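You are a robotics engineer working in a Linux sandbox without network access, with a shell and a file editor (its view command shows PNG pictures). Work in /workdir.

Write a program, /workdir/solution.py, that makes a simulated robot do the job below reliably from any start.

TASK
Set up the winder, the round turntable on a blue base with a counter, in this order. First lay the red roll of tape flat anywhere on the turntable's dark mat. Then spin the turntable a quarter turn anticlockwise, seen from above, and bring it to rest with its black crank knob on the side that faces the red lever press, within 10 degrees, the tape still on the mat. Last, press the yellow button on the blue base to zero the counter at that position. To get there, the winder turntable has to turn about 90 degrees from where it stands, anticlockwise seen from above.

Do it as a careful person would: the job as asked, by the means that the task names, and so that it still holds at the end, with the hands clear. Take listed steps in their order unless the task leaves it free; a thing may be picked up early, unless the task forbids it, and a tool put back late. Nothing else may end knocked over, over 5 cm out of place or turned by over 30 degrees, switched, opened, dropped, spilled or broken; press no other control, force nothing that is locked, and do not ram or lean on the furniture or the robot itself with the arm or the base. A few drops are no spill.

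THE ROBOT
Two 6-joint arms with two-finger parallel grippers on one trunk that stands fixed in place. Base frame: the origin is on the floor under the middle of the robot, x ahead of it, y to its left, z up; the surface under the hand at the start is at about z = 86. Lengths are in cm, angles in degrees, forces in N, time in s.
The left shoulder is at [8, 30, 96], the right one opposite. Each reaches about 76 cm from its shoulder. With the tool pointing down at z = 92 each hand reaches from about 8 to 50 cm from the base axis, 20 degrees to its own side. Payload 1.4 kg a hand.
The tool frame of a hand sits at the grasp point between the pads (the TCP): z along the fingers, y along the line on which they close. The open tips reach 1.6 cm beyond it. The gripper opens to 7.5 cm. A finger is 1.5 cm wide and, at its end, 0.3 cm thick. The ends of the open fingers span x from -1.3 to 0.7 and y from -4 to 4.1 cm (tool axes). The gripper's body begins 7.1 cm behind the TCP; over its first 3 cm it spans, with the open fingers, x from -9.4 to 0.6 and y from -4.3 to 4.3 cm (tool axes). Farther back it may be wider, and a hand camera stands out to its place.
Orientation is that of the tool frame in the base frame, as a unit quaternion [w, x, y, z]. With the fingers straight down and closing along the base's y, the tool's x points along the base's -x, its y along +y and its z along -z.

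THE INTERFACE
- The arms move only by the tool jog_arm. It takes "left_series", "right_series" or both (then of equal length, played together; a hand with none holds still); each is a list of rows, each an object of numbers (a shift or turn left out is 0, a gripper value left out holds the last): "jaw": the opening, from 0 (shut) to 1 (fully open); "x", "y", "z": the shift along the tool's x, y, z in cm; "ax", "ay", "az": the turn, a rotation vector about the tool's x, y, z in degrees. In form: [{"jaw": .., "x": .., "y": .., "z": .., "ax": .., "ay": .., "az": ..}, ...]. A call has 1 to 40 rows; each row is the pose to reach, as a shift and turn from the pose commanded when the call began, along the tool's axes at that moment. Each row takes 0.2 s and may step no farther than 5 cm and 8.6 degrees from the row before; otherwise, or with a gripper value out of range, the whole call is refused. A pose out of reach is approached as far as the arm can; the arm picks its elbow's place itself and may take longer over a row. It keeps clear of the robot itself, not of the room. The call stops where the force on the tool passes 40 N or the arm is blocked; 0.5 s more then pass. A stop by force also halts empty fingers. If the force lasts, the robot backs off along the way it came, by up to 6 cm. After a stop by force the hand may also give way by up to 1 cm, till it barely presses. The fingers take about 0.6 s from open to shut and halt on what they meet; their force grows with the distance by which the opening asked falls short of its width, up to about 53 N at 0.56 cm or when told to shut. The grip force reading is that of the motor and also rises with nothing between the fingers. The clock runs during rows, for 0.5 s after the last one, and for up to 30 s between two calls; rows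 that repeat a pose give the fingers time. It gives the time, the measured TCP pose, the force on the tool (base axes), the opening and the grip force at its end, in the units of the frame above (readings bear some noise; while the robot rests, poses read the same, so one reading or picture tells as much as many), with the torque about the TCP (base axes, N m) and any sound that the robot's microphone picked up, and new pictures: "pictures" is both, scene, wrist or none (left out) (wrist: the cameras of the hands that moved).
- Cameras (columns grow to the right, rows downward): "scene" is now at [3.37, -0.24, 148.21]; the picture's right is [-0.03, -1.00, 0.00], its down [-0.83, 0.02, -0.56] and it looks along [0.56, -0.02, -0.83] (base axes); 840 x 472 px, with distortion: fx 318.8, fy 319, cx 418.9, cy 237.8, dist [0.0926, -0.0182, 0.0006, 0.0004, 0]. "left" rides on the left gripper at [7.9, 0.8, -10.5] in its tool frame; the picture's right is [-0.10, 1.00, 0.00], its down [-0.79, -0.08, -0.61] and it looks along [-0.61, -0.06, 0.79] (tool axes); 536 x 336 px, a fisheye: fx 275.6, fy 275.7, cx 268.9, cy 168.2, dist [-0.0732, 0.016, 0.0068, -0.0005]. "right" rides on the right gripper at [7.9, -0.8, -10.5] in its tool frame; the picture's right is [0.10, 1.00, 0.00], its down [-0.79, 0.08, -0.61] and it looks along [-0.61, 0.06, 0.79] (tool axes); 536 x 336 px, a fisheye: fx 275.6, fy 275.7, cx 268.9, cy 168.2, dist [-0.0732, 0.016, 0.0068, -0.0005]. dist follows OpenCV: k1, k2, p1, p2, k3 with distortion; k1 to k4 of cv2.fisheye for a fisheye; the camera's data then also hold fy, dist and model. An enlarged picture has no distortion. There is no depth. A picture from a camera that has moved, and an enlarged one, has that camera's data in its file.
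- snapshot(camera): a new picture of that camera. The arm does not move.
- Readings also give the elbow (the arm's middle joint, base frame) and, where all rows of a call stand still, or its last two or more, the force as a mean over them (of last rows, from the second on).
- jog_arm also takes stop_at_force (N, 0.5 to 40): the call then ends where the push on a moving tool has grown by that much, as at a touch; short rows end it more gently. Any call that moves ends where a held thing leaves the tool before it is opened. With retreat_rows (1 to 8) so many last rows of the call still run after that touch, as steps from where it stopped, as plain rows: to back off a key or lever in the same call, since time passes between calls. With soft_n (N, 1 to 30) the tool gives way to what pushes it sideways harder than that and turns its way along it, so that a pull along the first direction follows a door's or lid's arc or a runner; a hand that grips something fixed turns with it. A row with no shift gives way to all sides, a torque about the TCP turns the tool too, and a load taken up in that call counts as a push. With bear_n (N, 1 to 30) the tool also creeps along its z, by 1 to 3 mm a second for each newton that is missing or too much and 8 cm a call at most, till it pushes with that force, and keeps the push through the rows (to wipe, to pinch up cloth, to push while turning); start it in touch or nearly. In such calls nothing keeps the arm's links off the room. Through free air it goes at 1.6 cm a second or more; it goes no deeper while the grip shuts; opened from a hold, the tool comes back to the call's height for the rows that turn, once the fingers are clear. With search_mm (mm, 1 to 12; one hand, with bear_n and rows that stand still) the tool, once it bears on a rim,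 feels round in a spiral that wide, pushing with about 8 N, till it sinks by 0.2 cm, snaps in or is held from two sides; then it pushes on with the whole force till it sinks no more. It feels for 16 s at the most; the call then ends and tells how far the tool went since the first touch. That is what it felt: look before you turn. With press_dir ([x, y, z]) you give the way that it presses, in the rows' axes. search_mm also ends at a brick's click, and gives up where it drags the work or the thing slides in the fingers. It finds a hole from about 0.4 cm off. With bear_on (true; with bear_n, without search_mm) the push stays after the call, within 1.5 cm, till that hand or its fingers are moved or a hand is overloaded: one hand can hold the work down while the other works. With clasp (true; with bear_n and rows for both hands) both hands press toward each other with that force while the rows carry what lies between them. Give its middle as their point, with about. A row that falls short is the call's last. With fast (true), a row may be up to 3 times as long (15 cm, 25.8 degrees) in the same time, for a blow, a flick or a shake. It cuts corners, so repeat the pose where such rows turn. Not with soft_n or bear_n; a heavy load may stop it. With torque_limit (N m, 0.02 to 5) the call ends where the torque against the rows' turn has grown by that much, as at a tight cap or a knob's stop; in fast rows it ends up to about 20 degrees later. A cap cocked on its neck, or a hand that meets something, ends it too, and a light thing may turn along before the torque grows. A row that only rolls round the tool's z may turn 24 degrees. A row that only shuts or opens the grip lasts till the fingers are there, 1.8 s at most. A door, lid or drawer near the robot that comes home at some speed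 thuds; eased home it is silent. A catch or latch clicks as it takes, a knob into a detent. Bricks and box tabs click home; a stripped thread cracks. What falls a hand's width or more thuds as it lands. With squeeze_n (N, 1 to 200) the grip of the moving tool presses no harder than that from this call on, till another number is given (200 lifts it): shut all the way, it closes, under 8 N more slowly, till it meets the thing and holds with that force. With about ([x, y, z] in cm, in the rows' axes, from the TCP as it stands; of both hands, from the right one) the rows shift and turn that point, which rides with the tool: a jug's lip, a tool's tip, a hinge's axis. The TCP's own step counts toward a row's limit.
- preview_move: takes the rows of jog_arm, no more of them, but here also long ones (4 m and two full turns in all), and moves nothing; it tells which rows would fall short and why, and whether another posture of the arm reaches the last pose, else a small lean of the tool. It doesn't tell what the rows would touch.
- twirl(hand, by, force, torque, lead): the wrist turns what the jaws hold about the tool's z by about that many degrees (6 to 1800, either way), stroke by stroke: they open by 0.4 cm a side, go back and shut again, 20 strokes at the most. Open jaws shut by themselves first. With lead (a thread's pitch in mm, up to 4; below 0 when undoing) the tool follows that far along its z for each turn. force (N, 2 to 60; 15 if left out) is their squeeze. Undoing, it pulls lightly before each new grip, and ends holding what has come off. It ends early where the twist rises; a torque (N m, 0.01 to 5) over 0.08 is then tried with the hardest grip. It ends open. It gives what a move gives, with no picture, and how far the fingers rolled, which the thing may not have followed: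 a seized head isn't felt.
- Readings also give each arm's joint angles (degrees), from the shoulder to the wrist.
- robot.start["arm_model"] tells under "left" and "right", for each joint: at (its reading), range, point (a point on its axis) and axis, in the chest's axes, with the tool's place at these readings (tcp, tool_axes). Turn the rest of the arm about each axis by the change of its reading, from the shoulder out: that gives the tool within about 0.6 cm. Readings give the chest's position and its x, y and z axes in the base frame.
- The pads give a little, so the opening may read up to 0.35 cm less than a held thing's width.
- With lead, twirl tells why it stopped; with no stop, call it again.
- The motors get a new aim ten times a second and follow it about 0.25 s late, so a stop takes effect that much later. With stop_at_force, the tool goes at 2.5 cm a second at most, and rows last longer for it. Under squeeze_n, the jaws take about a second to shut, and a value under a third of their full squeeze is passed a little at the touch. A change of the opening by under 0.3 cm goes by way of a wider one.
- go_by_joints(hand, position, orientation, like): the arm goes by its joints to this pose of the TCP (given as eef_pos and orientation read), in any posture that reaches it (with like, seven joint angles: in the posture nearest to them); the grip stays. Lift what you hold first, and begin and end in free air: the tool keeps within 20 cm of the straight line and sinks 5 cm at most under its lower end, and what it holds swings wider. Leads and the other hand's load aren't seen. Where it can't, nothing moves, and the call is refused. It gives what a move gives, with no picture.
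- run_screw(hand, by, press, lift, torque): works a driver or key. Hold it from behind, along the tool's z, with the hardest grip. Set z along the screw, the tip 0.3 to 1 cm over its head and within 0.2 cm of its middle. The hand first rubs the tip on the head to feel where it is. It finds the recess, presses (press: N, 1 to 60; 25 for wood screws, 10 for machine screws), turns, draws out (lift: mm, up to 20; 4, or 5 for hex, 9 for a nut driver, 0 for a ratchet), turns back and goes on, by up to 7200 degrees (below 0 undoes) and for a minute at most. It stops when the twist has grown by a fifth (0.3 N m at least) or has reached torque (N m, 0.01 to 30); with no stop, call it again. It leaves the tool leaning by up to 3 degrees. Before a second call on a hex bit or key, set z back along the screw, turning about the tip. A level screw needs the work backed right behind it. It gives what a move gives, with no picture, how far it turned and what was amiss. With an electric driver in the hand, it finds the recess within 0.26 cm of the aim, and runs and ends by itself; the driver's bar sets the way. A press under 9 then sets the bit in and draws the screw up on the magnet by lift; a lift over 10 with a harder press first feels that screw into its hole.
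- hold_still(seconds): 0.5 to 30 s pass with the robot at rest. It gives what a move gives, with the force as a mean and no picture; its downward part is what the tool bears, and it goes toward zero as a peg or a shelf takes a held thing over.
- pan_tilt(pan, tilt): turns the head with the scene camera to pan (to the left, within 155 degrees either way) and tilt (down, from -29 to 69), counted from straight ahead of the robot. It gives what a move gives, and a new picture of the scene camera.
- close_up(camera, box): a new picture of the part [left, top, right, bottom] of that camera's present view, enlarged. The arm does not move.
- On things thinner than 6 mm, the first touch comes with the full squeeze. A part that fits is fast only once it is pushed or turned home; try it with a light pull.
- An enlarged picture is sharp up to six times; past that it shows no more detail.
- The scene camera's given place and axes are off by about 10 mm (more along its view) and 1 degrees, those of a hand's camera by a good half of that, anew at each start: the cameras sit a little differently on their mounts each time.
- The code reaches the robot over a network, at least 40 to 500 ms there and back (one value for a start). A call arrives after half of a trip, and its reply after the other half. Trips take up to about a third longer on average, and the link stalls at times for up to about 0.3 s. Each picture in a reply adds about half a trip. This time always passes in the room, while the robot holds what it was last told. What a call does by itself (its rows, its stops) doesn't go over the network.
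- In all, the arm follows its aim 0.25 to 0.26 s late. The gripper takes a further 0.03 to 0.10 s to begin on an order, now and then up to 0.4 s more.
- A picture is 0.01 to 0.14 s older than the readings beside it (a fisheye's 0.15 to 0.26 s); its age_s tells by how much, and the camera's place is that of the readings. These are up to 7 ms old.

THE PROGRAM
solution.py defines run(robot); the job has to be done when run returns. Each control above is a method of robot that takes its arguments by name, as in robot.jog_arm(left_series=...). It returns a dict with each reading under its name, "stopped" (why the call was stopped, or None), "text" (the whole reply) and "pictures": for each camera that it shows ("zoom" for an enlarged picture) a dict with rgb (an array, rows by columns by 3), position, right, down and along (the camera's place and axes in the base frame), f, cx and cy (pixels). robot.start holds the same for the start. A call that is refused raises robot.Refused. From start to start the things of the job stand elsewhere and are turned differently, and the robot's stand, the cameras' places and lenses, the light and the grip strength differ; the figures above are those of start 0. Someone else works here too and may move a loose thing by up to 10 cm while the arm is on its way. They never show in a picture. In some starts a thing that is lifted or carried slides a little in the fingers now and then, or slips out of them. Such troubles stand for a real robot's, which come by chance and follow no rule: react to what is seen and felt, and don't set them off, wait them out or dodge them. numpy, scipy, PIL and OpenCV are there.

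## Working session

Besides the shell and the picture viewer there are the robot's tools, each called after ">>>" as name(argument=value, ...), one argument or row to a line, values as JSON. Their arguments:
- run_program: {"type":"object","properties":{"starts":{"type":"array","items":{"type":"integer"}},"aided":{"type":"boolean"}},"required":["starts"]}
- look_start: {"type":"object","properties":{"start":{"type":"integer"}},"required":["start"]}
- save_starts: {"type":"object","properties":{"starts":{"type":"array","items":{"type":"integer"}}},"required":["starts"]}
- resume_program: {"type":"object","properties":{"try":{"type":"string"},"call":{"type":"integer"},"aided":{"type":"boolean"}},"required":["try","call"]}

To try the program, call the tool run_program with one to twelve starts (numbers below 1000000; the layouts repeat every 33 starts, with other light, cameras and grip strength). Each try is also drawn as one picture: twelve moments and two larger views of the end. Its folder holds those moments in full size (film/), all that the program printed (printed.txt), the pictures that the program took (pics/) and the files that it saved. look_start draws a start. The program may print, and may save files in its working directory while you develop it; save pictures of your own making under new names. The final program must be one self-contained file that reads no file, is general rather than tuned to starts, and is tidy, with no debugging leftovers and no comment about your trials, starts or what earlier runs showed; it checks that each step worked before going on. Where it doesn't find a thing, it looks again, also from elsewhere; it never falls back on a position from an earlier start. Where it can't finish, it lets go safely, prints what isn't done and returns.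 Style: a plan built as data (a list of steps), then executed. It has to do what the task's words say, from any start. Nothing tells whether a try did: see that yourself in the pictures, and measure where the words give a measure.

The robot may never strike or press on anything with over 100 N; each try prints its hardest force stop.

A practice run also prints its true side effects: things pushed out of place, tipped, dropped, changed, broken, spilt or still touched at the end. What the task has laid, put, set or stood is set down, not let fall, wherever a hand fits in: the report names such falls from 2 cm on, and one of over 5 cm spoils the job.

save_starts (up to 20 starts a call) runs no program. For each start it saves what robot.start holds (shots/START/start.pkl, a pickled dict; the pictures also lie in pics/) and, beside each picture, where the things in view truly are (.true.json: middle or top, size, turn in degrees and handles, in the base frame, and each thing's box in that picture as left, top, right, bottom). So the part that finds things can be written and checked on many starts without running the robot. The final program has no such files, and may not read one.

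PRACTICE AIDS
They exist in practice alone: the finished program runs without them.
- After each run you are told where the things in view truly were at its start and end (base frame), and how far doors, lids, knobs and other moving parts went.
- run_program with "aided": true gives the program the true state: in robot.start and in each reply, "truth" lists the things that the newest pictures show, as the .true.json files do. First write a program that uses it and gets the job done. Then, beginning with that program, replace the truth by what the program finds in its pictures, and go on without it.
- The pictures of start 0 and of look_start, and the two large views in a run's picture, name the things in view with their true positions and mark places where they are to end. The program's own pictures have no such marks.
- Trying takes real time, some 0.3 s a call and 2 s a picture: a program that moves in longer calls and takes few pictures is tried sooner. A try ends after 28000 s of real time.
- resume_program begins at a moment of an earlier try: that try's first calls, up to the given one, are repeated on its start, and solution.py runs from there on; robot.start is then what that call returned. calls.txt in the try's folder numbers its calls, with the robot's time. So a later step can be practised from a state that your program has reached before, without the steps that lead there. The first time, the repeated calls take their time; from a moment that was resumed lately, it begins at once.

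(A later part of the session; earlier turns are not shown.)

View /workdir/runs/031_start132/film.png

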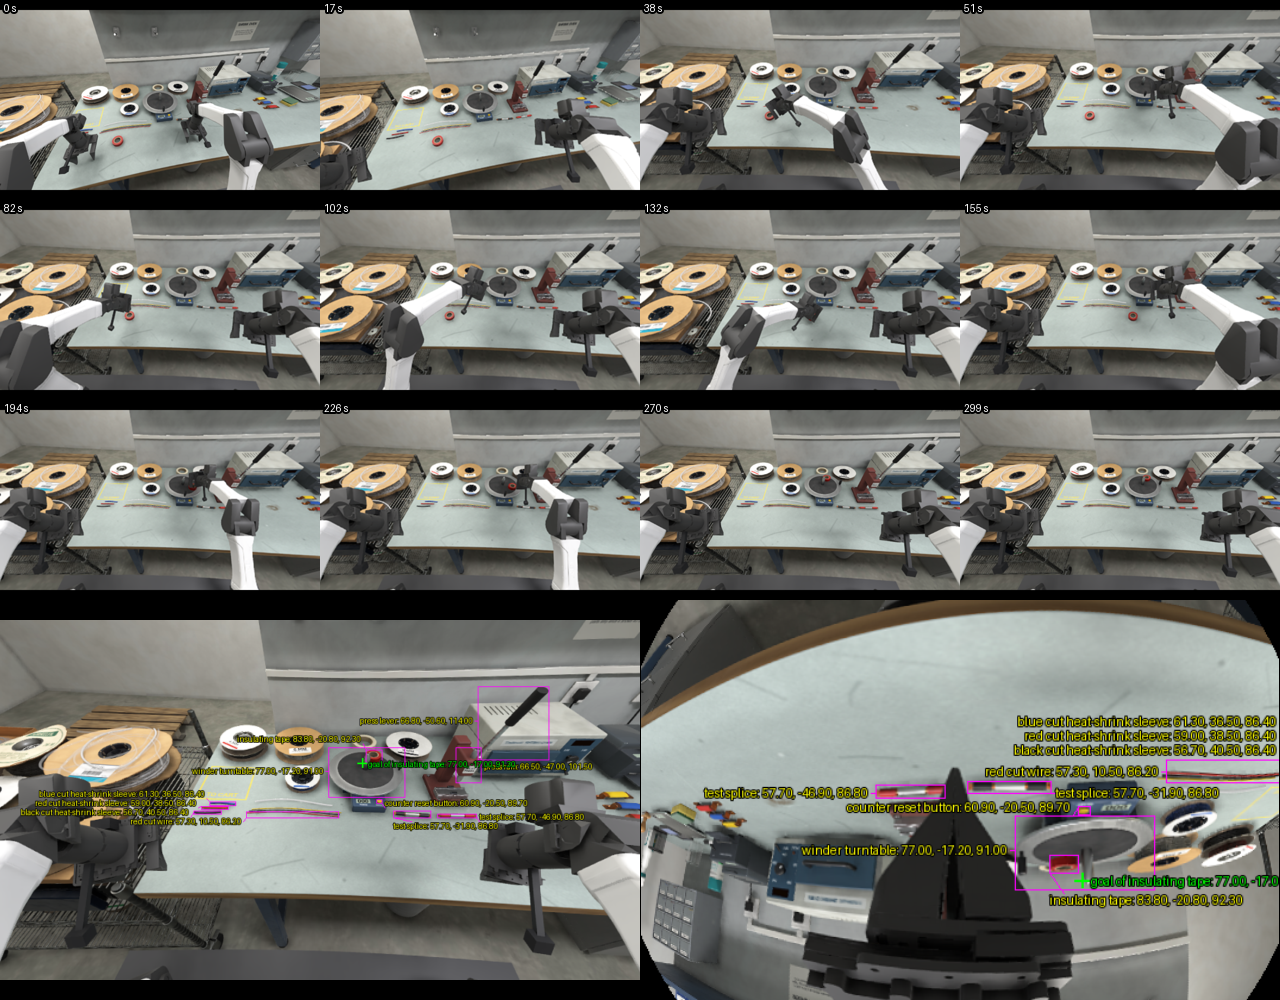

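```bash
cd /workdir && ls runs/031_start124 runs/031_start124/pics | head -50; cut -c1-110 runs/031_start124/calls.txt | sed -n '28,70p'
```

```text
runs/031_start124:
calls.txt
film
film.png
pics
printed.txt
solution.py

runs/031_start124/pics:
000_left.json
000_left.png
000_right.json
000_right.png
000_scene.json
000_scene.png
003_left.json
003_left.png
009_right.json
009_right.png
013_scene.json
013_scene.png
014_zoom.json
014_zoom.png
018_right.json
018_right.png
022_right.json
022_right.png
026_right.json
026_right.png
034_right.json
034_right.png
038_right.json
038_right.png
050_scene.json
050_scene.png
051_zoom.json
051_zoom.png
055_right.json
055_right.png
066_scene.json
066_scene.png
067_zoom.json
067_zoom.png
072_right.json
072_right.png
084_scene.json
084_scene.png
085_zoom.json
085_zoom.png
089_right.json
28 39.7 s snapshot
29 43.2 s jog_arm
30 44.3 s hold_still
31 44.4 s snapshot
32 48.2 s jog_arm
33 50.1 s jog_arm
34 52.1 s jog_arm
35 53.7 s jog_arm
36 54.9 s jog_arm
37 56.2 s jog_arm
38 58.6 s jog_arm
39 65.6 s jog_arm
40 66.7 s pan_tilt
41 66.9 s close_up
42 71.4 s jog_arm
43 72.4 s hold_still
44 72.5 s snapshot
45 77.3 s jog_arm
46 80.3 s jog_arm
47 82.3 s jog_arm
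48 84.5 s jog_arm
49 87.2 s jog_arm
50 89.6 s jog_arm
51 95.6 s jog_arm
52 96.7 s pan_tilt
53 96.9 s close_up
54 98.3 s jog_arm
55 102.3 s jog_arm
56 103.4 s hold_still
57 103.5 s snapshot
58 107.3 s jog_arm
59 109.2 s jog_arm
60 111.4 s jog_arm
61 113.4 s jog_arm
62 120.8 s jog_arm
63 123.5 s jog_arm
64 124.6 s jog_arm
65 130.8 s jog_arm
66 131.9 s pan_tilt
67 132.1 s close_up
68 133.6 s jog_arm
69 137.6 s jog_arm
70 138.6 s hold_still
```

>>> run_program(
  starts=[136,137,138,139,140,141,142,143,144,145,146,147],
)

```text
start 136: the program ran to its end; ended at 178 s after 82 calls; force stops 0; side effects: none; picture: runs/032_start136/film.png
truly, at the start (base frame, cm): insulating tape middle [47.0, -3.1, 86.9], turned 66.0 degrees; winder mat top [82.0, -12.0, 91.3], turned -90.0 degrees; winder turntable middle [81.8, -12.0, 91.0], turned to 0.0 degrees (shut 0.0, open 360.0); counter reset button middle [65.9, -15.5, 89.7], slid to -0.0 (shut 0.0, open 0.3); test splice middle [62.7, -34.3, 86.8], turned -94.0 degrees; black cut heat-shrink sleeve middle [61.7, 45.5, 86.4]; red cut wire middle [62.3, 15.5, 86.2]; red cut heat-shrink sleeve middle [64.0, 43.5, 86.4]; black cut wire middle [63.2, 14.8, 86.2]; blue cut heat-shrink sleeve middle [66.3, 41.5, 86.4]; yellow cut wire middle [64.1, 14.1, 86.2]; test splice middle [62.7, -49.3, 86.8], turned -89.0 degrees; cut length of spiral wrap middle [67.9, 15.5, 86.3]; press ram middle [71.5, -42.0, 101.5], slid to -0.0 (shut 0.0, open 3.8); blue tubing reel middle [79.5, 13.0, 87.4], turned -90.0 degrees; press lever middle [71.8, -45.6, 114.0], turned to -0.0 degrees (shut 0.0, open 70.0)
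truly, at the end (base frame, cm): insulating tape middle [87.1, -17.4, 92.3], turned 143.0 degrees; winder mat top [82.0, -12.0, 91.3], turned -3.0 degrees; winder turntable middle [82.0, -12.2, 91.0], turned to 87.5 degrees (shut 0.0, open 360.0); counter reset button middle [65.9, -15.5, 89.7], slid to -0.0 (shut 0.0, open 0.3); test splice middle [62.7, -34.3, 86.8], turned -94.0 degrees; black cut heat-shrink sleeve middle [61.7, 45.5, 86.4]; red cut heat-shrink sleeve middle [64.0, 43.5, 86.4]; test splice middle [62.7, -49.3, 86.8], turned -89.0 degrees; blue cut heat-shrink sleeve middle [66.3, 41.5, 86.4]
truly, parts that move: winder turntable turns from 0 (shut) to 360 (open) degrees: 0 at the start, -1.5 to 87.7 on the way, 87.5 at the end; counter reset button slides from 0 (shut) to 3 (open) mm: -0 at the start, -0 to 3 on the way, -0 at the end; press ram slides from 0 (shut) to 38 (open) mm: -0 at the start, -0 to -0 on the way, -0 at the end; press lever turns from 0 (shut) to 70 (open) degrees: -0 at the start, -0 to -0 on the way, -0 at the end
Done.

start 137: the program ran to its end; ended at 139 s after 68 calls; force stops 0; side effects: none; picture: runs/032_start137/film.png
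truly, at the start (base frame, cm): insulating tape middle [51.5, 14.4, 86.9], turned 157.0 degrees; winder mat top [77.0, -17.0, 91.3], turned -90.0 degrees; winder turntable middle [76.8, -17.0, 91.0], turned to 0.0 degrees (shut 0.0, open 360.0); counter reset button middle [60.9, -20.5, 89.7], slid to -0.0 (shut 0.0, open 0.3); test splice middle [57.7, -31.5, 86.8], turned -94.0 degrees; red cut heat-shrink sleeve middle [59.0, 38.5, 86.4]; blue cut heat-shrink sleeve middle [61.3, 36.5, 86.4]; test splice middle [57.7, -46.5, 86.8], turned -89.0 degrees; red cut wire middle [57.3, 10.5, 86.2]; black cut wire middle [58.2, 9.8, 86.2]; yellow cut wire middle [59.1, 9.1, 86.2]; cut length of spiral wrap middle [62.9, 10.5, 86.3]; press ram middle [66.5, -47.0, 101.5], slid to -0.0 (shut 0.0, open 3.8); blue tubing reel middle [74.5, 8.0, 87.4], turned -90.0 degrees; spiral wrap tail middle [54.5, 69.8, 88.3]; press lever middle [66.8, -50.6, 114.0], turned to -0.0 degrees (shut 0.0, open 70.0)
truly, at the end (base frame, cm): insulating tape middle [82.0, -21.1, 92.3], turned -156.0 degrees; winder mat top [77.0, -17.0, 91.3], turned -3.0 degrees; winder turntable middle [77.0, -17.2, 91.0], turned to 87.4 degrees (shut 0.0, open 360.0); counter reset button middle [60.9, -20.5, 89.7], slid to -0.0 (shut 0.0, open 0.3); black cut heat-shrink sleeve middle [56.7, 40.5, 86.4]; red cut heat-shrink sleeve middle [59.0, 38.5, 86.4]; test splice middle [57.7, -31.5, 86.8], turned -94.0 degrees; test splice middle [57.7, -46.5, 86.8], turned -89.0 degrees; blue cut heat-shrink sleeve middle [61.3, 36.5, 86.4]; press ram middle [66.5, -47.0, 101.5], slid to -0.0 (shut 0.0, open 3.8); red cut wire middle [57.3, 10.5, 86.2]
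truly, parts that move: winder turntable turns from 0 (shut) to 360 (open) degrees: 0 at the start, -2 to 87.7 on the way, 87.4 at the end; counter reset button slides from 0 (shut) to 3 (open) mm: -0 at the start, -0 to 3 on the way, -0 at the end; press ram slides from 0 (shut) to 38 (open) mm: -0 at the start, -0 to -0 on the way, -0 at the end; press lever turns from 0 (shut) to 70 (open) degrees: -0 at the start, -0 to -0 on the way, -0 at the end
Done.

start 138: the program ran to its end; ended at 158 s after 70 calls; force stops 0; side effects: none; picture: runs/032_start138/film.png
truly, at the start (base frame, cm): insulating tape middle [43.4, 10.7, 86.9], turned -30.0 degrees; winder mat top [82.0, -12.0, 91.3], turned -90.0 degrees; winder turntable middle [81.8, -12.0, 91.0], turned to 0.0 degrees (shut 0.0, open 360.0); counter reset button middle [65.9, -15.5, 89.7], slid to -0.0 (shut 0.0, open 0.3); test splice middle [62.7, -34.0, 86.8], turned -94.0 degrees; red cut wire middle [62.3, 15.5, 86.2]; black cut heat-shrink sleeve middle [61.7, 45.5, 86.4]; red cut heat-shrink sleeve middle [64.0, 43.5, 86.4]; black cut wire middle [63.2, 14.8, 86.2]; blue cut heat-shrink sleeve middle [66.3, 41.5, 86.4]; yellow cut wire middle [64.1, 14.1, 86.2]; test splice middle [62.7, -49.0, 86.8], turned -89.0 degrees; cut length of spiral wrap middle [67.9, 15.5, 86.3]; press ram middle [71.5, -42.0, 101.5], slid to -0.0 (shut 0.0, open 3.8); blue tubing reel middle [79.5, 13.0, 87.4], turned -90.0 degrees; press lever middle [71.8, -45.6, 114.0], turned to -0.0 degrees (shut 0.0, open 70.0)
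truly, at the end (base frame, cm): insulating tape middle [87.4, -17.0, 92.3], turned 34.0 degrees; winder mat top [82.0, -12.0, 91.3], turned -1.0 degrees; winder turntable middle [82.0, -12.2, 91.0], turned to 89.1 degrees (shut 0.0, open 360.0); counter reset button middle [65.9, -15.5, 89.7], slid to -0.0 (shut 0.0, open 0.3); test splice middle [62.7, -34.0, 86.8], turned -94.0 degrees; black cut heat-shrink sleeve middle [61.7, 45.5, 86.4]; test splice middle [62.7, -49.0, 86.8], turned -89.0 degrees; red cut heat-shrink sleeve middle [64.0, 43.5, 86.4]; blue cut heat-shrink sleeve middle [66.3, 41.5, 86.4]; press ram middle [71.5, -42.0, 101.5], slid to -0.0 (shut 0.0, open 3.8); red cut wire middle [62.3, 15.5, 86.2]
truly, parts that move: winder turntable turns from 0 (shut) to 360 (open) degrees: 0 at the start, -2.7 to 89.1 on the way, 89.1 at the end; counter reset button slides from 0 (shut) to 3 (open) mm: -0 at the start, -0 to 3 on the way, -0 at the end; press ram slides from 0 (shut) to 38 (open) mm: -0 at the start, -0 to -0 on the way, -0 at the end; press lever turns from 0 (shut) to 70 (open) degrees: -0 at the start, -0 to -0 on the way, -0 at the end
Done.

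start 139: the program ran to its end; ended at 141 s after 68 calls; force stops 0; side effects: none; picture: runs/032_start139/film.png
truly, at the start (base frame, cm): insulating tape middle [34.4, 6.5, 86.9], turned 77.0 degrees; winder mat top [77.0, 3.0, 91.3], turned -90.0 degrees; winder turntable middle [76.8, 3.0, 91.0], turned to 0.0 degrees (shut 0.0, open 360.0); counter reset button middle [60.9, -0.5, 89.7], slid to -0.0 (shut 0.0, open 0.3); red cut wire middle [57.3, 30.5, 86.2]; black cut wire middle [58.2, 29.8, 86.2]; test splice middle [57.7, -25.6, 86.8], turned -94.0 degrees; yellow cut wire middle [59.1, 29.1, 86.2]; test splice middle [57.7, -40.6, 86.8], turned -89.0 degrees; cut length of spiral wrap middle [62.9, 30.5, 86.3]; press ram middle [66.5, -27.0, 101.5], slid to -0.0 (shut 0.0, open 3.8); blue cut heat-shrink sleeve middle [61.3, 56.5, 86.4]; red cut heat-shrink sleeve middle [59.0, 58.5, 86.4]; blue tubing reel middle [74.5, 28.0, 87.4], turned -90.0 degrees; black cut heat-shrink sleeve middle [56.7, 60.5, 86.4]; press lever middle [66.8, -30.6, 114.0], turned to -0.0 degrees (shut 0.0, open 70.0)
truly, at the end (base frame, cm): insulating tape middle [71.3, -0.2, 92.3], turned -175.0 degrees; winder mat top [77.0, 3.0, 91.3], turned 1.0 degrees; winder turntable middle [77.0, 2.8, 91.0], turned to 91.2 degrees (shut 0.0, open 360.0); counter reset button middle [60.9, -0.5, 89.7], slid to -0.0 (shut 0.0, open 0.3); test splice middle [57.7, -40.6, 86.8], turned -89.0 degrees; test splice middle [57.7, -25.6, 86.8], turned -94.0 degrees; red cut wire middle [57.3, 30.5, 86.2]; black cut wire middle [58.2, 29.8, 86.2]; yellow cut wire middle [59.1, 29.1, 86.2]; press ram middle [66.5, -27.0, 101.5], slid to -0.0 (shut 0.0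, open 3.8); press lever middle [66.8, -30.6, 114.0], turned to -0.0 degrees (shut 0.0, open 70.0); cut length of spiral wrap middle [62.9, 30.5, 86.3]; black cut heat-shrink sleeve middle [56.7, 60.5, 86.4]
truly, parts that move: winder turntable turns from 0 (shut) to 360 (open) degrees: 0 at the start, -4.3 to 91.3 on the way, 91.2 at the end; counter reset button slides from 0 (shut) to 3 (open) mm: -0 at the start, -0 to 3 on the way, -0 at the end; press ram slides from 0 (shut) to 38 (open) mm: -0 at the start, -0 to -0 on the way, -0 at the end; press lever turns from 0 (shut) to 70 (open) degrees: -0 at the start, -0 to -0 on the way, -0 at the end
Done.

start 140: the program ran to its end; ended at 140 s after 68 calls; force stops 0; side effects: none; picture: runs/032_start140/film.png
truly, at the start (base frame, cm): insulating tape middle [51.7, -6.9, 86.9], turned 95.0 degrees; winder mat top [77.0, -17.0, 91.3], turned -90.0 degrees; winder turntable middle [76.8, -17.0, 91.0], turned to 0.0 degrees (shut 0.0, open 360.0); counter reset button middle [60.9, -20.5, 89.7], slid to -0.0 (shut 0.0, open 0.3); black cut heat-shrink sleeve middle [56.7, 40.5, 86.4]; test splice middle [57.7, -40.9, 86.8], turned -94.0 degrees; red cut heat-shrink sleeve middle [59.0, 38.5, 86.4]; blue cut heat-shrink sleeve middle [61.3, 36.5, 86.4]; red cut wire middle [57.3, 10.5, 86.2]; black cut wire middle [58.2, 9.8, 86.2]; yellow cut wire middle [59.1, 9.1, 86.2]; cut length of spiral wrap middle [62.9, 10.5, 86.3]; test splice middle [57.7, -55.9, 86.8], turned -89.0 degrees; press ram middle [66.5, -47.0, 101.5], slid to -0.0 (shut 0.0, open 3.8); blue tubing reel middle [74.5, 8.0, 87.4], turned -90.0 degrees; press lever middle [66.8, -50.6, 114.0], turned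 to -0.0 degrees (shut 0.0, open 70.0)
truly, at the end (base frame, cm): insulating tape middle [81.9, -20.9, 92.3], turned 167.0 degrees; winder mat top [77.0, -17.0, 91.3], turned 0.0 degrees; winder turntable middle [77.0, -17.2, 91.0], turned to 90.4 degrees (shut 0.0, open 360.0); counter reset button middle [60.9, -20.5, 89.7], slid to -0.0 (shut 0.0, open 0.3); black cut heat-shrink sleeve middle [56.7, 40.5, 86.4]; test splice middle [57.7, -40.9, 86.8], turned -94.0 degrees; red cut heat-shrink sleeve middle [59.0, 38.5, 86.4]; blue cut heat-shrink sleeve middle [61.3, 36.5, 86.4]; test splice middle [57.7, -55.9, 86.8], turned -89.0 degrees; press ram middle [66.5, -47.0, 101.5], slid to -0.0 (shut 0.0, open 3.8); red cut wire middle [57.3, 10.5, 86.2]; black cut wire middle [58.2, 9.8, 86.2]
truly, parts that move: winder turntable turns from 0 (shut) to 360 (open) degrees: 0 at the start, -4.4 to 90.6 on the way, 90.4 at the end; counter reset button slides from 0 (shut) to 3 (open) mm: -0 at the start, -0 to 3 on the way, -0 at the end; press ram slides from 0 (shut) to 38 (open) mm: -0 at the start, -0 to -0 on the way, -0 at the end; press lever turns from 0 (shut) to 70 (open) degrees: -0 at the start, -0 to -0 on the way, -0 at the end
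Done.

start 141: the program ran to its end; ended at 163 s after 68 calls; force stops 0; side effects: none; picture: runs/032_start141/film.png
truly, at the start (base frame, cm): insulating tape middle [43.1, 15.8, 86.9], turned 61.0 degrees; winder mat top [82.0, -12.0, 91.3], turned -90.0 degrees; winder turntable middle [81.8, -12.0, 91.0], turned to 0.0 degrees (shut 0.0, open 360.0); counter reset button middle [65.9, -15.5, 89.7], slid to -0.0 (shut 0.0, open 0.3); test splice middle [53.5, -30.0, 86.8], turned -94.0 degrees; test splice middle [53.5, -45.0, 86.8], turned -89.0 degrees; black cut heat-shrink sleeve middle [61.7, 45.5, 86.4]; red cut wire middle [62.3, 15.5, 86.2]; black cut wire middle [63.2, 14.8, 86.2]; blue cut heat-shrink sleeve middle [66.3, 41.5, 86.4]; yellow cut wire middle [64.1, 14.1, 86.2]; cut length of spiral wrap middle [67.9, 15.5, 86.3]; press ram middle [71.5, -42.0, 101.5], slid to -0.0 (shut 0.0, open 3.8); blue tubing reel middle [79.5, 13.0, 87.4], turned -90.0 degrees; press lever middle [71.8, -45.6, 114.0], turned to -0.0 degrees (shut 0.0, open 70.0)
truly, at the end (base frame, cm): insulating tape middle [86.6, -16.7, 92.3], turned 122.0 degrees; winder mat top [82.0, -12.0, 91.3], turned -4.0 degrees; winder turntable middle [82.0, -12.2, 91.0], turned to 86.1 degrees (shut 0.0, open 360.0); counter reset button middle [65.9, -15.5, 89.7], slid to -0.0 (shut 0.0, open 0.3); test splice middle [53.5, -30.0, 86.8], turned -94.0 degrees; test splice middle [53.5, -45.0, 86.8], turned -89.0 degrees; black cut heat-shrink sleeve middle [61.7, 45.5, 86.4]; red cut heat-shrink sleeve middle [64.0, 43.5, 86.4]; blue cut heat-shrink sleeve middle [66.3, 41.5, 86.4]; red cut wire middle [62.3, 15.5, 86.2]
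truly, parts that move: winder turntable turns from 0 (shut) to 360 (open) degrees: 0 at the start, -3 to 86.3 on the way, 86.1 at the end; counter reset button slides from 0 (shut) to 3 (open) mm: -0 at the start, -0 to 3 on the way, -0 at the end; press ram slides from 0 (shut) to 38 (open) mm: -0 at the start, -0 to -0 on the way, -0 at the end; press lever turns from 0 (shut) to 70 (open) degrees: -0 at the start, -0 to -0 on the way, -0 at the end
Done.

start 142: the program ran to its end; ended at 223 s after 105 calls; force stops 0; side effects: none; picture: runs/032_start142/film.png
truly, at the start (base frame, cm): insulating tape middle [40.7, -0.7, 86.9], turned -126.0 degrees; winder mat top [77.0, -7.0, 91.3], turned -90.0 degrees; winder turntable middle [76.8, -7.0, 91.0], turned to 0.0 degrees (shut 0.0, open 360.0); counter reset button middle [60.9, -10.5, 89.7], slid to -0.0 (shut 0.0, open 0.3); test splice middle [53.3, -25.0, 86.8], turned -94.0 degrees; test splice middle [53.3, -40.0, 86.8], turned -89.0 degrees; red cut wire middle [57.3, 20.5, 86.2]; black cut wire middle [58.2, 19.8, 86.2]; yellow cut wire middle [59.1, 19.1, 86.2]; cut length of spiral wrap middle [62.9, 20.5, 86.3]; black cut heat-shrink sleeve middle [56.7, 50.5, 86.4]; red cut heat-shrink sleeve middle [59.0, 48.5, 86.4]; blue cut heat-shrink sleeve middle [61.3, 46.5, 86.4]; press ram middle [66.5, -37.0, 101.5], slid to -0.0 (shut 0.0, open 3.8); blue tubing reel middle [74.5, 18.0, 87.4], turned -90.0 degrees; press lever middle [66.8, -40.6, 114.0], turned to -0.0 degrees (shut 0.0, open 70.0)
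truly, at the end (base frame, cm): insulating tape middle [82.9, -10.4, 92.3], turned -66.0 degrees; winder mat top [77.0, -7.0, 91.3], turned 0.0 degrees; winder turntable middle [77.0, -7.2, 91.0], turned to 90.1 degrees (shut 0.0, open 360.0); counter reset button middle [60.9, -10.5, 89.7], slid to -0.0 (shut 0.0, open 0.3); test splice middle [53.3, -40.0, 86.8], turned -89.0 degrees; test splice middle [53.3, -25.0, 86.8], turned -94.0 degrees; black cut heat-shrink sleeve middle [56.7, 50.5, 86.4]; red cut wire middle [57.3, 20.5, 86.2]; red cut heat-shrink sleeve middle [59.0, 48.5, 86.4]; black cut wire middle [58.2, 19.8, 86.2]; blue cut heat-shrink sleeve middle [61.3, 46.5, 86.4]; yellow cut wire middle [59.1, 19.1, 86.2]; press ram middle [66.5, -37.0, 101.5], slid to -0.0 (shut 0.0, open 3.8); cut length of spiral wrap middle [62.9, 20.5, 86.3]; press lever middle [66.8, -40.6, 114.0], turned to -0.0 degrees (shut 0.0, open 70.0)
truly, parts that move: winder turntable turns from 0 (shut) to 360 (open) degrees: 0 at the start, -3.3 to 90.4 on the way, 90.1 at the end; counter reset button slides from 0 (shut) to 3 (open) mm: -0 at the start, -0 to 3 on the way, -0 at the end; press ram slides from 0 (shut) to 38 (open) mm: -0 at the start, -0 to -0 on the way, -0 at the end; press lever turns from 0 (shut) to 70 (open) degrees: -0 at the start, -0 to -0 on the way, -0 at the end
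While trying to lay the tape flat on the mat: the tape slipped out of the fingers.
While trying to lay the tape flat on the mat: the tape slipped out of the fingers.
Done.

start 143: the program ran to its end; ended at 132 s after 68 calls; force stops 0; side effects: none; picture: runs/032_start143/film.png
truly, at the start (base frame, cm): insulating tape middle [39.7, -0.9, 86.9], turned -148.0 degrees; winder mat top [77.0, -17.0, 91.3], turned -90.0 degrees; winder turntable middle [76.8, -17.0, 91.0], turned to 0.0 degrees (shut 0.0, open 360.0); counter reset button middle [60.9, -20.5, 89.7], slid to -0.0 (shut 0.0, open 0.3); test splice middle [41.2, -35.0, 86.8], turned -94.0 degrees; black cut heat-shrink sleeve middle [56.7, 40.5, 86.4]; red cut heat-shrink sleeve middle [59.0, 38.5, 86.4]; blue cut heat-shrink sleeve middle [61.3, 36.5, 86.4]; test splice middle [41.2, -50.0, 86.8], turned -89.0 degrees; red cut wire middle [57.3, 10.5, 86.2]; black cut wire middle [58.2, 9.8, 86.2]; yellow cut wire middle [59.1, 9.1, 86.2]; cut length of spiral wrap middle [62.9, 10.5, 86.3]; blue tubing reel middle [74.5, 8.0, 87.4], turned -90.0 degrees; press ram middle [66.5, -47.0, 101.5], slid to -0.0 (shut 0.0, open 3.8); spiral wrap tail middle [54.5, 69.8, 88.3]
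truly, at the end (base frame, cm): insulating tape middle [82.4, -20.8, 92.3], turned -94.0 degrees; winder mat top [77.0, -17.0, 91.3], turned 2.0 degrees; winder turntable middle [77.0, -17.2, 91.0], turned to 91.9 degrees (shut 0.0, open 360.0); counter reset button middle [60.9, -20.5, 89.7], slid to -0.0 (shut 0.0, open 0.3); test splice middle [41.2, -35.0, 86.8], turned -94.0 degrees; test splice middle [41.2, -50.0, 86.8], turned -89.0 degrees; black cut heat-shrink sleeve middle [56.7, 40.5, 86.4]; red cut heat-shrink sleeve middle [59.0, 38.5, 86.4]; blue cut heat-shrink sleeve middle [61.3, 36.5, 86.4]; press ram middle [66.5, -47.0, 101.5], slid to -0.0 (shut 0.0, open 3.8); red cut wire middle [57.3, 10.5, 86.2]; press lever middle [66.8, -50.6, 114.0], turned to -0.0 degrees (shut 0.0, open 70.0); black cut wire middle [58.2, 9.8, 86.2]
truly, parts that move: winder turntable turns from 0 (shut) to 360 (open) degrees: 0 at the start, -3.4 to 92.2 on the way, 91.9 at the end; counter reset button slides from 0 (shut) to 3 (open) mm: -0 at the start, -0 to 3 on the way, -0 at the end; press ram slides from 0 (shut) to 38 (open) mm: -0 at the start, -0 to -0 on the way, -0 at the end; press lever turns from 0 (shut) to 70 (open) degrees: -0 at the start, -0 to -0 on the way, -0 at the end
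Done.

start 144: the program ran to its end; ended at 137 s after 70 calls; force stops 0; side effects: none; picture: runs/032_start144/film.png
truly, at the start (base frame, cm): insulating tape middle [35.9, 7.5, 86.9], turned -53.0 degrees; winder mat top [77.0, -7.0, 91.3], turned -90.0 degrees; winder turntable middle [76.8, -7.0, 91.0], turned to 0.0 degrees (shut 0.0, open 360.0); counter reset button middle [60.9, -10.5, 89.7], slid to -0.0 (shut 0.0, open 0.3); test splice middle [52.8, -25.0, 86.8], turned -94.0 degrees; test splice middle [52.8, -40.0, 86.8], turned -89.0 degrees; red cut wire middle [57.3, 20.5, 86.2]; black cut wire middle [58.2, 19.8, 86.2]; yellow cut wire middle [59.1, 19.1, 86.2]; cut length of spiral wrap middle [62.9, 20.5, 86.3]; black cut heat-shrink sleeve middle [56.7, 50.5, 86.4]; red cut heat-shrink sleeve middle [59.0, 48.5, 86.4]; blue cut heat-shrink sleeve middle [61.3, 46.5, 86.4]; press ram middle [66.5, -37.0, 101.5], slid to -0.0 (shut 0.0, open 3.8); blue tubing reel middle [74.5, 18.0, 87.4], turned -90.0 degrees; press lever middle [66.8, -40.6, 114.0], turned to -0.0 degrees (shut 0.0, open 70.0)
truly, at the end (base frame, cm): insulating tape middle [82.8, -11.4, 92.3], turned 7.0 degrees; winder mat top [77.0, -7.0, 91.3], turned -2.0 degrees; winder turntable middle [77.0, -7.2, 91.0], turned to 88.1 degrees (shut 0.0, open 360.0); counter reset button middle [60.9, -10.5, 89.7], slid to -0.0 (shut 0.0, open 0.3); test splice middle [52.8, -40.0, 86.8], turned -89.0 degrees; test splice middle [52.8, -25.0, 86.8], turned -94.0 degrees; black cut heat-shrink sleeve middle [56.7, 50.5, 86.4]; red cut wire middle [57.3, 20.5, 86.2]; red cut heat-shrink sleeve middle [59.0, 48.5, 86.4]; black cut wire middle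 [58.2, 19.8, 86.2]; press ram middle [66.5, -37.0, 101.5], slid to -0.0 (shut 0.0, open 3.8); yellow cut wire middle [59.1, 19.1, 86.2]; blue cut heat-shrink sleeve middle [61.3, 46.5, 86.4]; press lever middle [66.8, -40.6, 114.0], turned to -0.0 degrees (shut 0.0, open 70.0); cut length of spiral wrap middle [62.9, 20.5, 86.3]
truly, parts that move: winder turntable turns from 0 (shut) to 360 (open) degrees: 0 at the start, -3.4 to 88.3 on the way, 88.1 at the end; counter reset button slides from 0 (shut) to 3 (open) mm: -0 at the start, -0 to 3 on the way, -0 at the end; press ram slides from 0 (shut) to 38 (open) mm: -0 at the start, -0 to -0 on the way, -0 at the end; press lever turns from 0 (shut) to 70 (open) degrees: -0 at the start, -0 to -0 on the way, -0 at the end
Done.

start 145: the program ran to its end; ended at 182 s after 101 calls; force stops 1, the hardest at 40 N; side effects: none; picture: runs/032_start145/film.png
truly, at the start (base frame, cm): insulating tape middle [45.3, -15.8, 86.9], turned 120.0 degrees; winder mat top [77.0, -12.0, 91.3], turned -90.0 degrees; winder turntable middle [76.8, -12.0, 91.0], turned to 0.0 degrees (shut 0.0, open 360.0); counter reset button middle [60.9, -15.5, 89.7], slid to -0.0 (shut 0.0, open 0.3); red cut wire middle [57.3, 15.5, 86.2]; black cut heat-shrink sleeve middle [56.7, 45.5, 86.4]; red cut heat-shrink sleeve middle [59.0, 43.5, 86.4]; black cut wire middle [58.2, 14.8, 86.2]; blue cut heat-shrink sleeve middle [61.3, 41.5, 86.4]; yellow cut wire middle [59.1, 14.1, 86.2]; test splice middle [57.7, -48.2, 86.8], turned -94.0 degrees; cut length of spiral wrap middle [62.9, 15.5, 86.3]; press ram middle [66.5, -42.0, 101.5], slid to -0.0 (shut 0.0, open 3.8); test splice middle [57.7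, -63.2, 86.8], turned -89.0 degrees; blue tubing reel middle [74.5, 13.0, 87.4], turned -90.0 degrees; press lever middle [66.8, -45.6, 114.0], turned to -0.0 degrees (shut 0.0, open 70.0)
truly, at the end (base frame, cm): insulating tape middle [83.1, -15.6, 92.3], turned -145.0 degrees; winder mat top [77.0, -12.0, 91.3], turned 0.0 degrees; winder turntable middle [77.0, -12.2, 91.0], turned to 90.4 degrees (shut 0.0, open 360.0); counter reset button middle [60.9, -15.5, 89.7], slid to -0.0 (shut 0.0, open 0.3); black cut heat-shrink sleeve middle [56.7, 45.5, 86.4]; red cut heat-shrink sleeve middle [59.0, 43.5, 86.4]; test splice middle [57.7, -48.2, 86.8], turned -94.0 degrees; blue cut heat-shrink sleeve middle [61.3, 41.5, 86.4]; red cut wire middle [57.3, 15.5, 86.2]; press ram middle [66.5, -42.0, 101.5], slid to -0.0 (shut 0.0, open 3.8); black cut wire middle [58.2, 14.8, 86.2]; yellow cut wire middle [59.1, 14.1, 86.2]; press lever middle [66.8, -45.6, 114.0], turned to -0.0 degrees (shut 0.0, open 70.0)
truly, parts that move: winder turntable turns from 0 (shut) to 360 (open) degrees: 0 at the start, -5.3 to 91 on the way, 90.4 at the end; counter reset button slides from 0 (shut) to 3 (open) mm: -0 at the start, -0 to 3 on the way, -0 at the end; press ram slides from 0 (shut) to 38 (open) mm: -0 at the start, -0 to -0 on the way, -0 at the end; press lever turns from 0 (shut) to 70 (open) degrees: -0 at the start, -0 to -0 on the way, -0 at the end
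While trying to lay the tape flat on the mat: the tape slipped out of the fingers.
While trying to press the yellow button: the right arm was stopped: stopped in row 3 (right hand): the force on the tool passed its limit at 40 N (the readings are from after the stop); the commanded pose is now the measured one.
Done.

start 146: the program ran to its end; ended at 151 s after 68 calls; force stops 0; side effects: none; picture: runs/032_start146/film.png
truly, at the start (base frame, cm): insulating tape middle [43.0, 7.0, 86.9], turned -78.0 degrees; winder mat top [77.0, 3.0, 91.3], turned -90.0 degrees; winder turntable middle [76.8, 3.0, 91.0], turned to 0.0 degrees (shut 0.0, open 360.0); counter reset button middle [60.9, -0.5, 89.7], slid to -0.0 (shut 0.0, open 0.3); red cut wire middle [57.3, 30.5, 86.2]; test splice middle [57.7, -28.3, 86.8], turned -94.0 degrees; black cut wire middle [58.2, 29.8, 86.2]; yellow cut wire middle [59.1, 29.1, 86.2]; test splice middle [57.7, -43.3, 86.8], turned -89.0 degrees; cut length of spiral wrap middle [62.9, 30.5, 86.3]; press ram middle [66.5, -27.0, 101.5], slid to -0.0 (shut 0.0, open 3.8); blue cut heat-shrink sleeve middle [61.3, 56.5, 86.4]; red cut heat-shrink sleeve middle [59.0, 58.5, 86.4]; black cut heat-shrink sleeve middle [56.7, 60.5, 86.4]; blue tubing reel middle [74.5, 28.0, 87.4], turned -90.0 degrees; press lever middle [66.8, -30.6, 114.0], turned to -0.0 degrees (shut 0.0, open 70.0)
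truly, at the end (base frame, cm): insulating tape middle [71.4, -1.6, 92.3], turned 17.0 degrees; winder mat top [77.0, 3.0, 91.3], turned 0.0 degrees; winder turntable middle [77.0, 2.8, 91.0], turned to 90.5 degrees (shut 0.0, open 360.0); counter reset button middle [60.9, -0.5, 89.7], slid to -0.0 (shut 0.0, open 0.3); test splice middle [57.7, -28.3, 86.8], turned -94.0 degrees; test splice middle [57.7, -43.3, 86.8], turned -89.0 degrees; red cut wire middle [57.3, 30.5, 86.2]; black cut wire middle [58.2, 29.8, 86.2]; yellow cut wire middle [59.1, 29.1, 86.2]; press ram middle [66.5, -27.0, 101.5], slid to -0.0 (shut 0.0, open 3.8); cut length of spiral wrap middle [62.9, 30.5, 86.3]; press lever middle [66.8, -30.6, 114.0], turned to -0.0 degrees (shut 0.0, open 70.0); black cut heat-shrink sleeve middle [56.7, 60.5, 86.4]; red cut heat-shrink sleeve middle [59.0, 58.5, 86.4]; blue cut heat-shrink sleeve middle [61.3, 56.5, 86.4]
truly, parts that move: winder turntable turns from 0 (shut) to 360 (open) degrees: 0 at the start, -3.3 to 90.7 on the way, 90.5 at the end; counter reset button slides from 0 (shut) to 3 (open) mm: -0 at the start, -0 to 3 on the way, -0 at the end; press ram slides from 0 (shut) to 38 (open) mm: -0 at the start, -0 to -0 on the way, -0 at the end; press lever turns from 0 (shut) to 70 (open) degrees: -0 at the start, -0 to -0 on the way, -0 at the end
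Done.

start 147: the program ran to its end; ended at 135 s after 68 calls; force stops 0; side effects: none; picture: runs/032_start147/film.png
truly, at the start (base frame, cm): insulating tape middle [54.9, 12.2, 86.9], turned 109.0 degrees; winder mat top [77.0, 13.0, 91.3], turned -90.0 degrees; winder turntable middle [76.8, 13.0, 91.0], turned to 0.0 degrees (shut 0.0, open 360.0); counter reset button middle [60.9, 9.5, 89.7], slid to -0.0 (shut 0.0, open 0.3); test splice middle [57.7, -36.9, 86.8], turned -89.0 degrees; test splice middle [57.7, -21.9, 86.8], turned -94.0 degrees; red cut wire middle [57.3, 40.5, 86.2]; black cut wire middle [58.2, 39.8, 86.2]; yellow cut wire middle [59.1, 39.1, 86.2]; cut length of spiral wrap middle [62.9, 40.5, 86.3]; press ram middle [66.5, -17.0, 101.5], slid to -0.0 (shut 0.0, open 3.8); blue tubing reel middle [74.5, 38.0, 87.4], turned -90.0 degrees; press lever middle [66.8, -20.6, 114.0], turned to -0.0 degrees (shut 0.0, open 70.0); blue cut heat-shrink sleeve middle [61.3, 66.5, 86.4]; red cut heat-shrink sleeve middle [59.0, 68.5, 86.4]; black cut heat-shrink sleeve middle [56.7, 70.5, 86.4]
truly, at the end (base frame, cm): insulating tape middle [71.2, 10.5, 92.3], turned -144.0 degrees; winder mat top [77.0, 13.0, 91.3], turned 0.0 degrees; winder turntable middle [77.0, 12.8, 91.0], turned to 90.4 degrees (shut 0.0, open 360.0); counter reset button middle [60.9, 9.5, 89.7], slid to -0.0 (shut 0.0, open 0.3); test splice middle [57.7, -36.9, 86.8], turned -89.0 degrees; red cut wire middle [57.3, 40.5, 86.2]; black cut wire middle [58.2, 39.8, 86.2]; yellow cut wire middle [59.1, 39.1, 86.2]; test splice middle [57.7, -21.9, 86.8], turned -94.0 degrees; cut length of spiral wrap middle [62.9, 40.5, 86.3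]; press ram middle [66.5, -17.0, 101.5], slid to -0.0 (shut 0.0, open 3.8); press lever middle [66.8, -20.6, 114.0], turned to -0.0 degrees (shut 0.0, open 70.0)
truly, parts that move: winder turntable turns from 0 (shut) to 360 (open) degrees: 0 at the start, -3.7 to 90.6 on the way, 90.4 at the end; counter reset button slides from 0 (shut) to 3 (open) mm: -0 at the start, -0 to 3 on the way, -0 at the end; press ram slides from 0 (shut) to 38 (open) mm: -0 at the start, -0 to -0 on the way, -0 at the end; press lever turns from 0 (shut) to 70 (open) degrees: -0 at the start, -0 to -0 on the way, -0 at the end; oven tray slides from 0 (shut) to 165 (open) mm: 0 at the start, 0 to 0 on the way, 0 at the end
Done.
```

```bash
cd /workdir && sed -n '68,102p' runs/032_start145/calls.txt | tr '\n' ';'; echo; ls runs/032_start145/pics | grep png | tr '\n' ' '; ls runs/032_start145/film; cat main.py devtail.py > solution.py
```

```text
68 124.1 s jog_arm;69 129.8 s jog_arm;70 130.9 s pan_tilt;71 131.1 s close_up;72 132.9 s jog_arm;73 136.7 s jog_arm;74 137.7 s hold_still;75 137.8 s snapshot;76 139.9 s jog_arm;77 140.9 s hold_still;78 141.0 s snapshot;79 142.8 s jog_arm;80 144.8 s jog_arm;81 146.8 s jog_arm;82 147.9 s jog_arm;83 150.1 s jog_arm;84 155.1 s jog_arm;85 156.1 s pan_tilt;86 156.3 s close_up;87 157.9 s jog_arm;88 161.7 s jog_arm;89 162.8 s hold_still;90 162.8 s snapshot;91 164.9 s jog_arm;92 166.0 s hold_still;93 166.0 s snapshot;94 167.9 s jog_arm;95 169.8 s jog_arm;96 171.8 s jog_arm;97 173.2 s jog_arm;98 176.0 s jog_arm;99 180.7 s jog_arm;100 181.8 s pan_tilt;101 182.0 s close_up;
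000_left.png 000_right.png 000_scene.png 003_left.png 009_right.png 013_scene.png 014_zoom.png 018_right.png 022_right.png 026_right.png 035_scene.png 036_zoom.png 040_right.png 045_right.png 048_right.png 056_right.png 060_right.png 071_scene.png 072_zoom.png 077_right.png 089_scene.png 090_zoom.png 094_right.png 098_right.png 107_scene.png 108_zoom.png 112_right.png 116_right.png 124_scene.png 125_zoom.png 00_0s.png
01_16s.png
02_34s.png
03_44s.png
04_63s.png
05_79s.png
06_93s.png
07_114s.png
08_131s.png
09_147s.png
10_165s.png
11_182s.png
```

>>> run_program(
  starts=[145],
)

```text
start 145: the program ran to its end; ended at 129 s after 68 calls; force stops 0; side effects: none; picture: runs/033_start145/film.png
truly, at the start (base frame, cm): insulating tape middle [45.3, -15.8, 86.9], turned 120.0 degrees; winder mat top [77.0, -12.0, 91.3], turned -90.0 degrees; winder turntable middle [76.8, -12.0, 91.0], turned to 0.0 degrees (shut 0.0, open 360.0); counter reset button middle [60.9, -15.5, 89.7], slid to -0.0 (shut 0.0, open 0.3); red cut wire middle [57.3, 15.5, 86.2]; black cut heat-shrink sleeve middle [56.7, 45.5, 86.4]; red cut heat-shrink sleeve middle [59.0, 43.5, 86.4]; black cut wire middle [58.2, 14.8, 86.2]; blue cut heat-shrink sleeve middle [61.3, 41.5, 86.4]; yellow cut wire middle [59.1, 14.1, 86.2]; test splice middle [57.7, -48.2, 86.8], turned -94.0 degrees; cut length of spiral wrap middle [62.9, 15.5, 86.3]; press ram middle [66.5, -42.0, 101.5], slid to -0.0 (shut 0.0, open 3.8); test splice middle [57.7, -63.2, 86.8], turned -89.0 degrees; blue tubing reel middle [74.5, 13.0, 87.4], turned -90.0 degrees; press lever middle [66.8, -45.6, 114.0], turned to -0.0 degrees (shut 0.0, open 70.0)
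truly, at the end (base frame, cm): insulating tape middle [83.2, -15.6, 92.3], turned -144.0 degrees; winder mat top [77.0, -12.0, 91.3], turned 1.0 degrees; winder turntable middle [77.0, -12.2, 91.0], turned to 90.5 degrees (shut 0.0, open 360.0); counter reset button middle [60.9, -15.5, 89.7], slid to -0.0 (shut 0.0, open 0.3); black cut heat-shrink sleeve middle [56.7, 45.5, 86.4]; red cut heat-shrink sleeve middle [59.0, 43.5, 86.4]; test splice middle [57.7, -48.2, 86.8], turned -94.0 degrees; blue cut heat-shrink sleeve middle [61.3, 41.5, 86.4]; red cut wire middle [57.3, 15.5, 86.2]; press ram middle [66.5, -42.0, 101.5], slid to -0.0 (shut 0.0, open 3.8); black cut wire middle [58.2, 14.8, 86.2]; yellow cut wire middle [59.1, 14.1, 86.2]; press lever middle [66.8, -45.6, 114.0], turned to -0.0 degrees (shut 0.0, open 70.0)
truly, parts that move: winder turntable turns from 0 (shut) to 360 (open) degrees: 0 at the start, -4.3 to 90.8 on the way, 90.5 at the end; counter reset button slides from 0 (shut) to 3 (open) mm: -0 at the start, -0 to 3 on the way, -0 at the end; press ram slides from 0 (shut) to 38 (open) mm: -0 at the start, -0 to -0 on the way, -0 at the end; press lever turns from 0 (shut) to 70 (open) degrees: -0 at the start, -0 to -0 on the way, -0 at the end
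Done.
```

```bash
cd /workdir && cat > solution.py <<'E'
def run(robot):
    print("\n".join(l for l in robot.start["text"].split("\n") if not l.startswith(("left", "chest", "head"))))
E
grep -E '^  #|lower|press|sight_winder' runs/033_start145/notes.txt | tail -20 | cut -c1-220
```

```text
  #54 104.5 r 3 [26.48, -35.17, 103.58] F [1.9, -0.2, 2.3] w 0.0 el 111.7 
  #55 108.3 r 16 [53.16, -18.18, 101.08] F [-4.6, -1.3, -2.0] w 0.0 el 86.9 
  #56 hold_still 0.5
  #57 snapshot right
sight_winder [-0.29 -0.2   0.12 -1.07 -0.75 -1.82] [0.92 1.  ] [ 52.98 -18.17 101.29] head 13.5 lean 45.5 (0.1s)
  #58 111.7 r 7 [59.05, -15.87, 95.34] F [-7.0, -1.0, -2.1] w 0.0 el 68.5 
  #59 hold_still 0.5
  #60 snapshot right
sight_winder [-0.12 -0.2   0.06 -1.09 -0.77 -1.86] [0.78 1.  ] [ 59.02 -15.86  95.48] head 14.6 lean 40.5 (0.0s)
  #61 114.6 r 6 [59.91, -15.63, 93.29] F [-3.2, -0.7, 0.1] w 0.0 el 68.1 
  #62 116.8 r 8 [60.64, -15.38, 91.74] F [-1.2, 0.2, 0.9] w 0.0 el 68.5 
lower [ 60.4  -15.34  91.65] head 15.1 lean 40.0 miss [ 0.28 -0.02  0.26] tip [ 61.24 -15.22  90.31] (0.0s)
  #63 118.6 r 6 [60.7, -15.38, 91.32] F [4.2, 1.5, 4.8] w 0.0 el 71.7  heard: click, click
press tip [ 61.33 -15.21  89.91] aim [ 60.61 -15.28  88.35] (0.0s)
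  #64 120.0 r 4 [60.84, -15.39, 91.28] F [6.1, 1.5, 6.2] w 0.0 el 73.1  heard: click
press tip [ 61.5  -15.21  89.89] aim [ 60.48 -15.32  87.65] (0.0s)
  #65 122.8 r 11 [60.8, -15.48, 95.03] F [-0.8, 0.3, -2.6] w 0.0 el 64.2 
  #66 127.5 r 21 [26.26, -35.27, 103.55] F [1.4, 0.6, -1.1] w 0.0 el 111.9 
  #67 pan_tilt 0 48
  #68 close_up scene [392, 155, 509, 246]
```

>>> resume_program(
  try="032_start145",
  call=81,
)

```text
start 145: the program ran to its end; ended at 147 s after 0 calls; force stops 0; side effects: winder reset is still touched; picture: runs/034_start145/film.png
truly, at the start (base frame, cm): insulating tape middle [45.3, -15.8, 86.9], turned 120.0 degrees; winder mat top [77.0, -12.0, 91.3], turned -90.0 degrees; winder turntable middle [76.8, -12.0, 91.0], turned to 0.0 degrees (shut 0.0, open 360.0); counter reset button middle [60.9, -15.5, 89.7], slid to -0.0 (shut 0.0, open 0.3); red cut wire middle [57.3, 15.5, 86.2]; black cut heat-shrink sleeve middle [56.7, 45.5, 86.4]; red cut heat-shrink sleeve middle [59.0, 43.5, 86.4]; black cut wire middle [58.2, 14.8, 86.2]; blue cut heat-shrink sleeve middle [61.3, 41.5, 86.4]; yellow cut wire middle [59.1, 14.1, 86.2]; test splice middle [57.7, -48.2, 86.8], turned -94.0 degrees; cut length of spiral wrap middle [62.9, 15.5, 86.3]; press ram middle [66.5, -42.0, 101.5], slid to -0.0 (shut 0.0, open 3.8); test splice middle [57.7, -63.2, 86.8], turned -89.0 degrees; blue tubing reel middle [74.5, 13.0, 87.4], turned -90.0 degrees; press lever middle [66.8, -45.6, 114.0], turned to -0.0 degrees (shut 0.0, open 70.0)
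truly, at the end (base frame, cm): insulating tape middle [83.1, -15.6, 92.3], turned -145.0 degrees; winder mat top [77.0, -12.0, 91.3], turned 0.0 degrees; winder turntable middle [77.0, -12.2, 91.0], turned to 90.4 degrees (shut 0.0, open 360.0); counter reset button middle [60.9, -15.5, 89.4], slid to 0.3 (shut 0.0, open 0.3); press ram middle [66.5, -42.0, 101.5], slid to -0.0 (shut 0.0, open 3.8); yellow cut wire middle [59.1, 14.1, 86.2]; black cut wire middle [58.2, 14.8, 86.2]; cut length of spiral wrap middle [62.9, 15.5, 86.3]; red cut wire middle [57.3, 15.5, 86.2]; blue tubing reel middle [74.5, 13.0, 87.4], turned -90.0 degrees; black cut heat-shrink sleeve middle [56.7, 45.5, 86.4]; red cut heat-shrink sleeve middle [59.0, 43.5, 86.4]; press lever middle [66.8, -45.6, 114.0], turned to -0.0 degrees (shut 0.0, open 70.0); blue cut heat-shrink sleeve middle [61.3, 41.5, 86.4]; masking tape middle [100.5, -14.5, 87.2], turned -90.0 degrees; black tubing reel middle [97.5, -34.0, 87.8], turned -104.0 degrees
truly, parts that move: winder turntable turns from 0 (shut) to 360 (open) degrees: 0 at the start, -5.3 to 91 on the way, 90.4 at the end; counter reset button slides from 0 (shut) to 3 (open) mm: -0 at the start, -0 to 3 on the way, 3 at the end; press ram slides from 0 (shut) to 38 (open) mm: -0 at the start, -0 to -0 on the way, -0 at the end; press lever turns from 0 (shut) to 70 (open) degrees: -0 at the start, -0 to -0 on the way, -0 at the end
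t: 146.8
right_eef_pos: [60.81, -15.41, 91.3]
right_orientation: [0.352, -0.101, 0.93, 0.041]
right_contact_force: [4.3, 0.7, 5.2]
right_torque: [-0.01, 0.0, -0.02]
right_width: 0.0
right_finger_force: 17.4
right_joint angles: [15.2, 40.6, 0.0, 71.9, 26.0, 91.5, 2.2]
right_elbow: [24.49, -25.0, 116.0]
right joints allow a turn about the tool's z of: [120.0, -120.0]
heard: click, click, click
```

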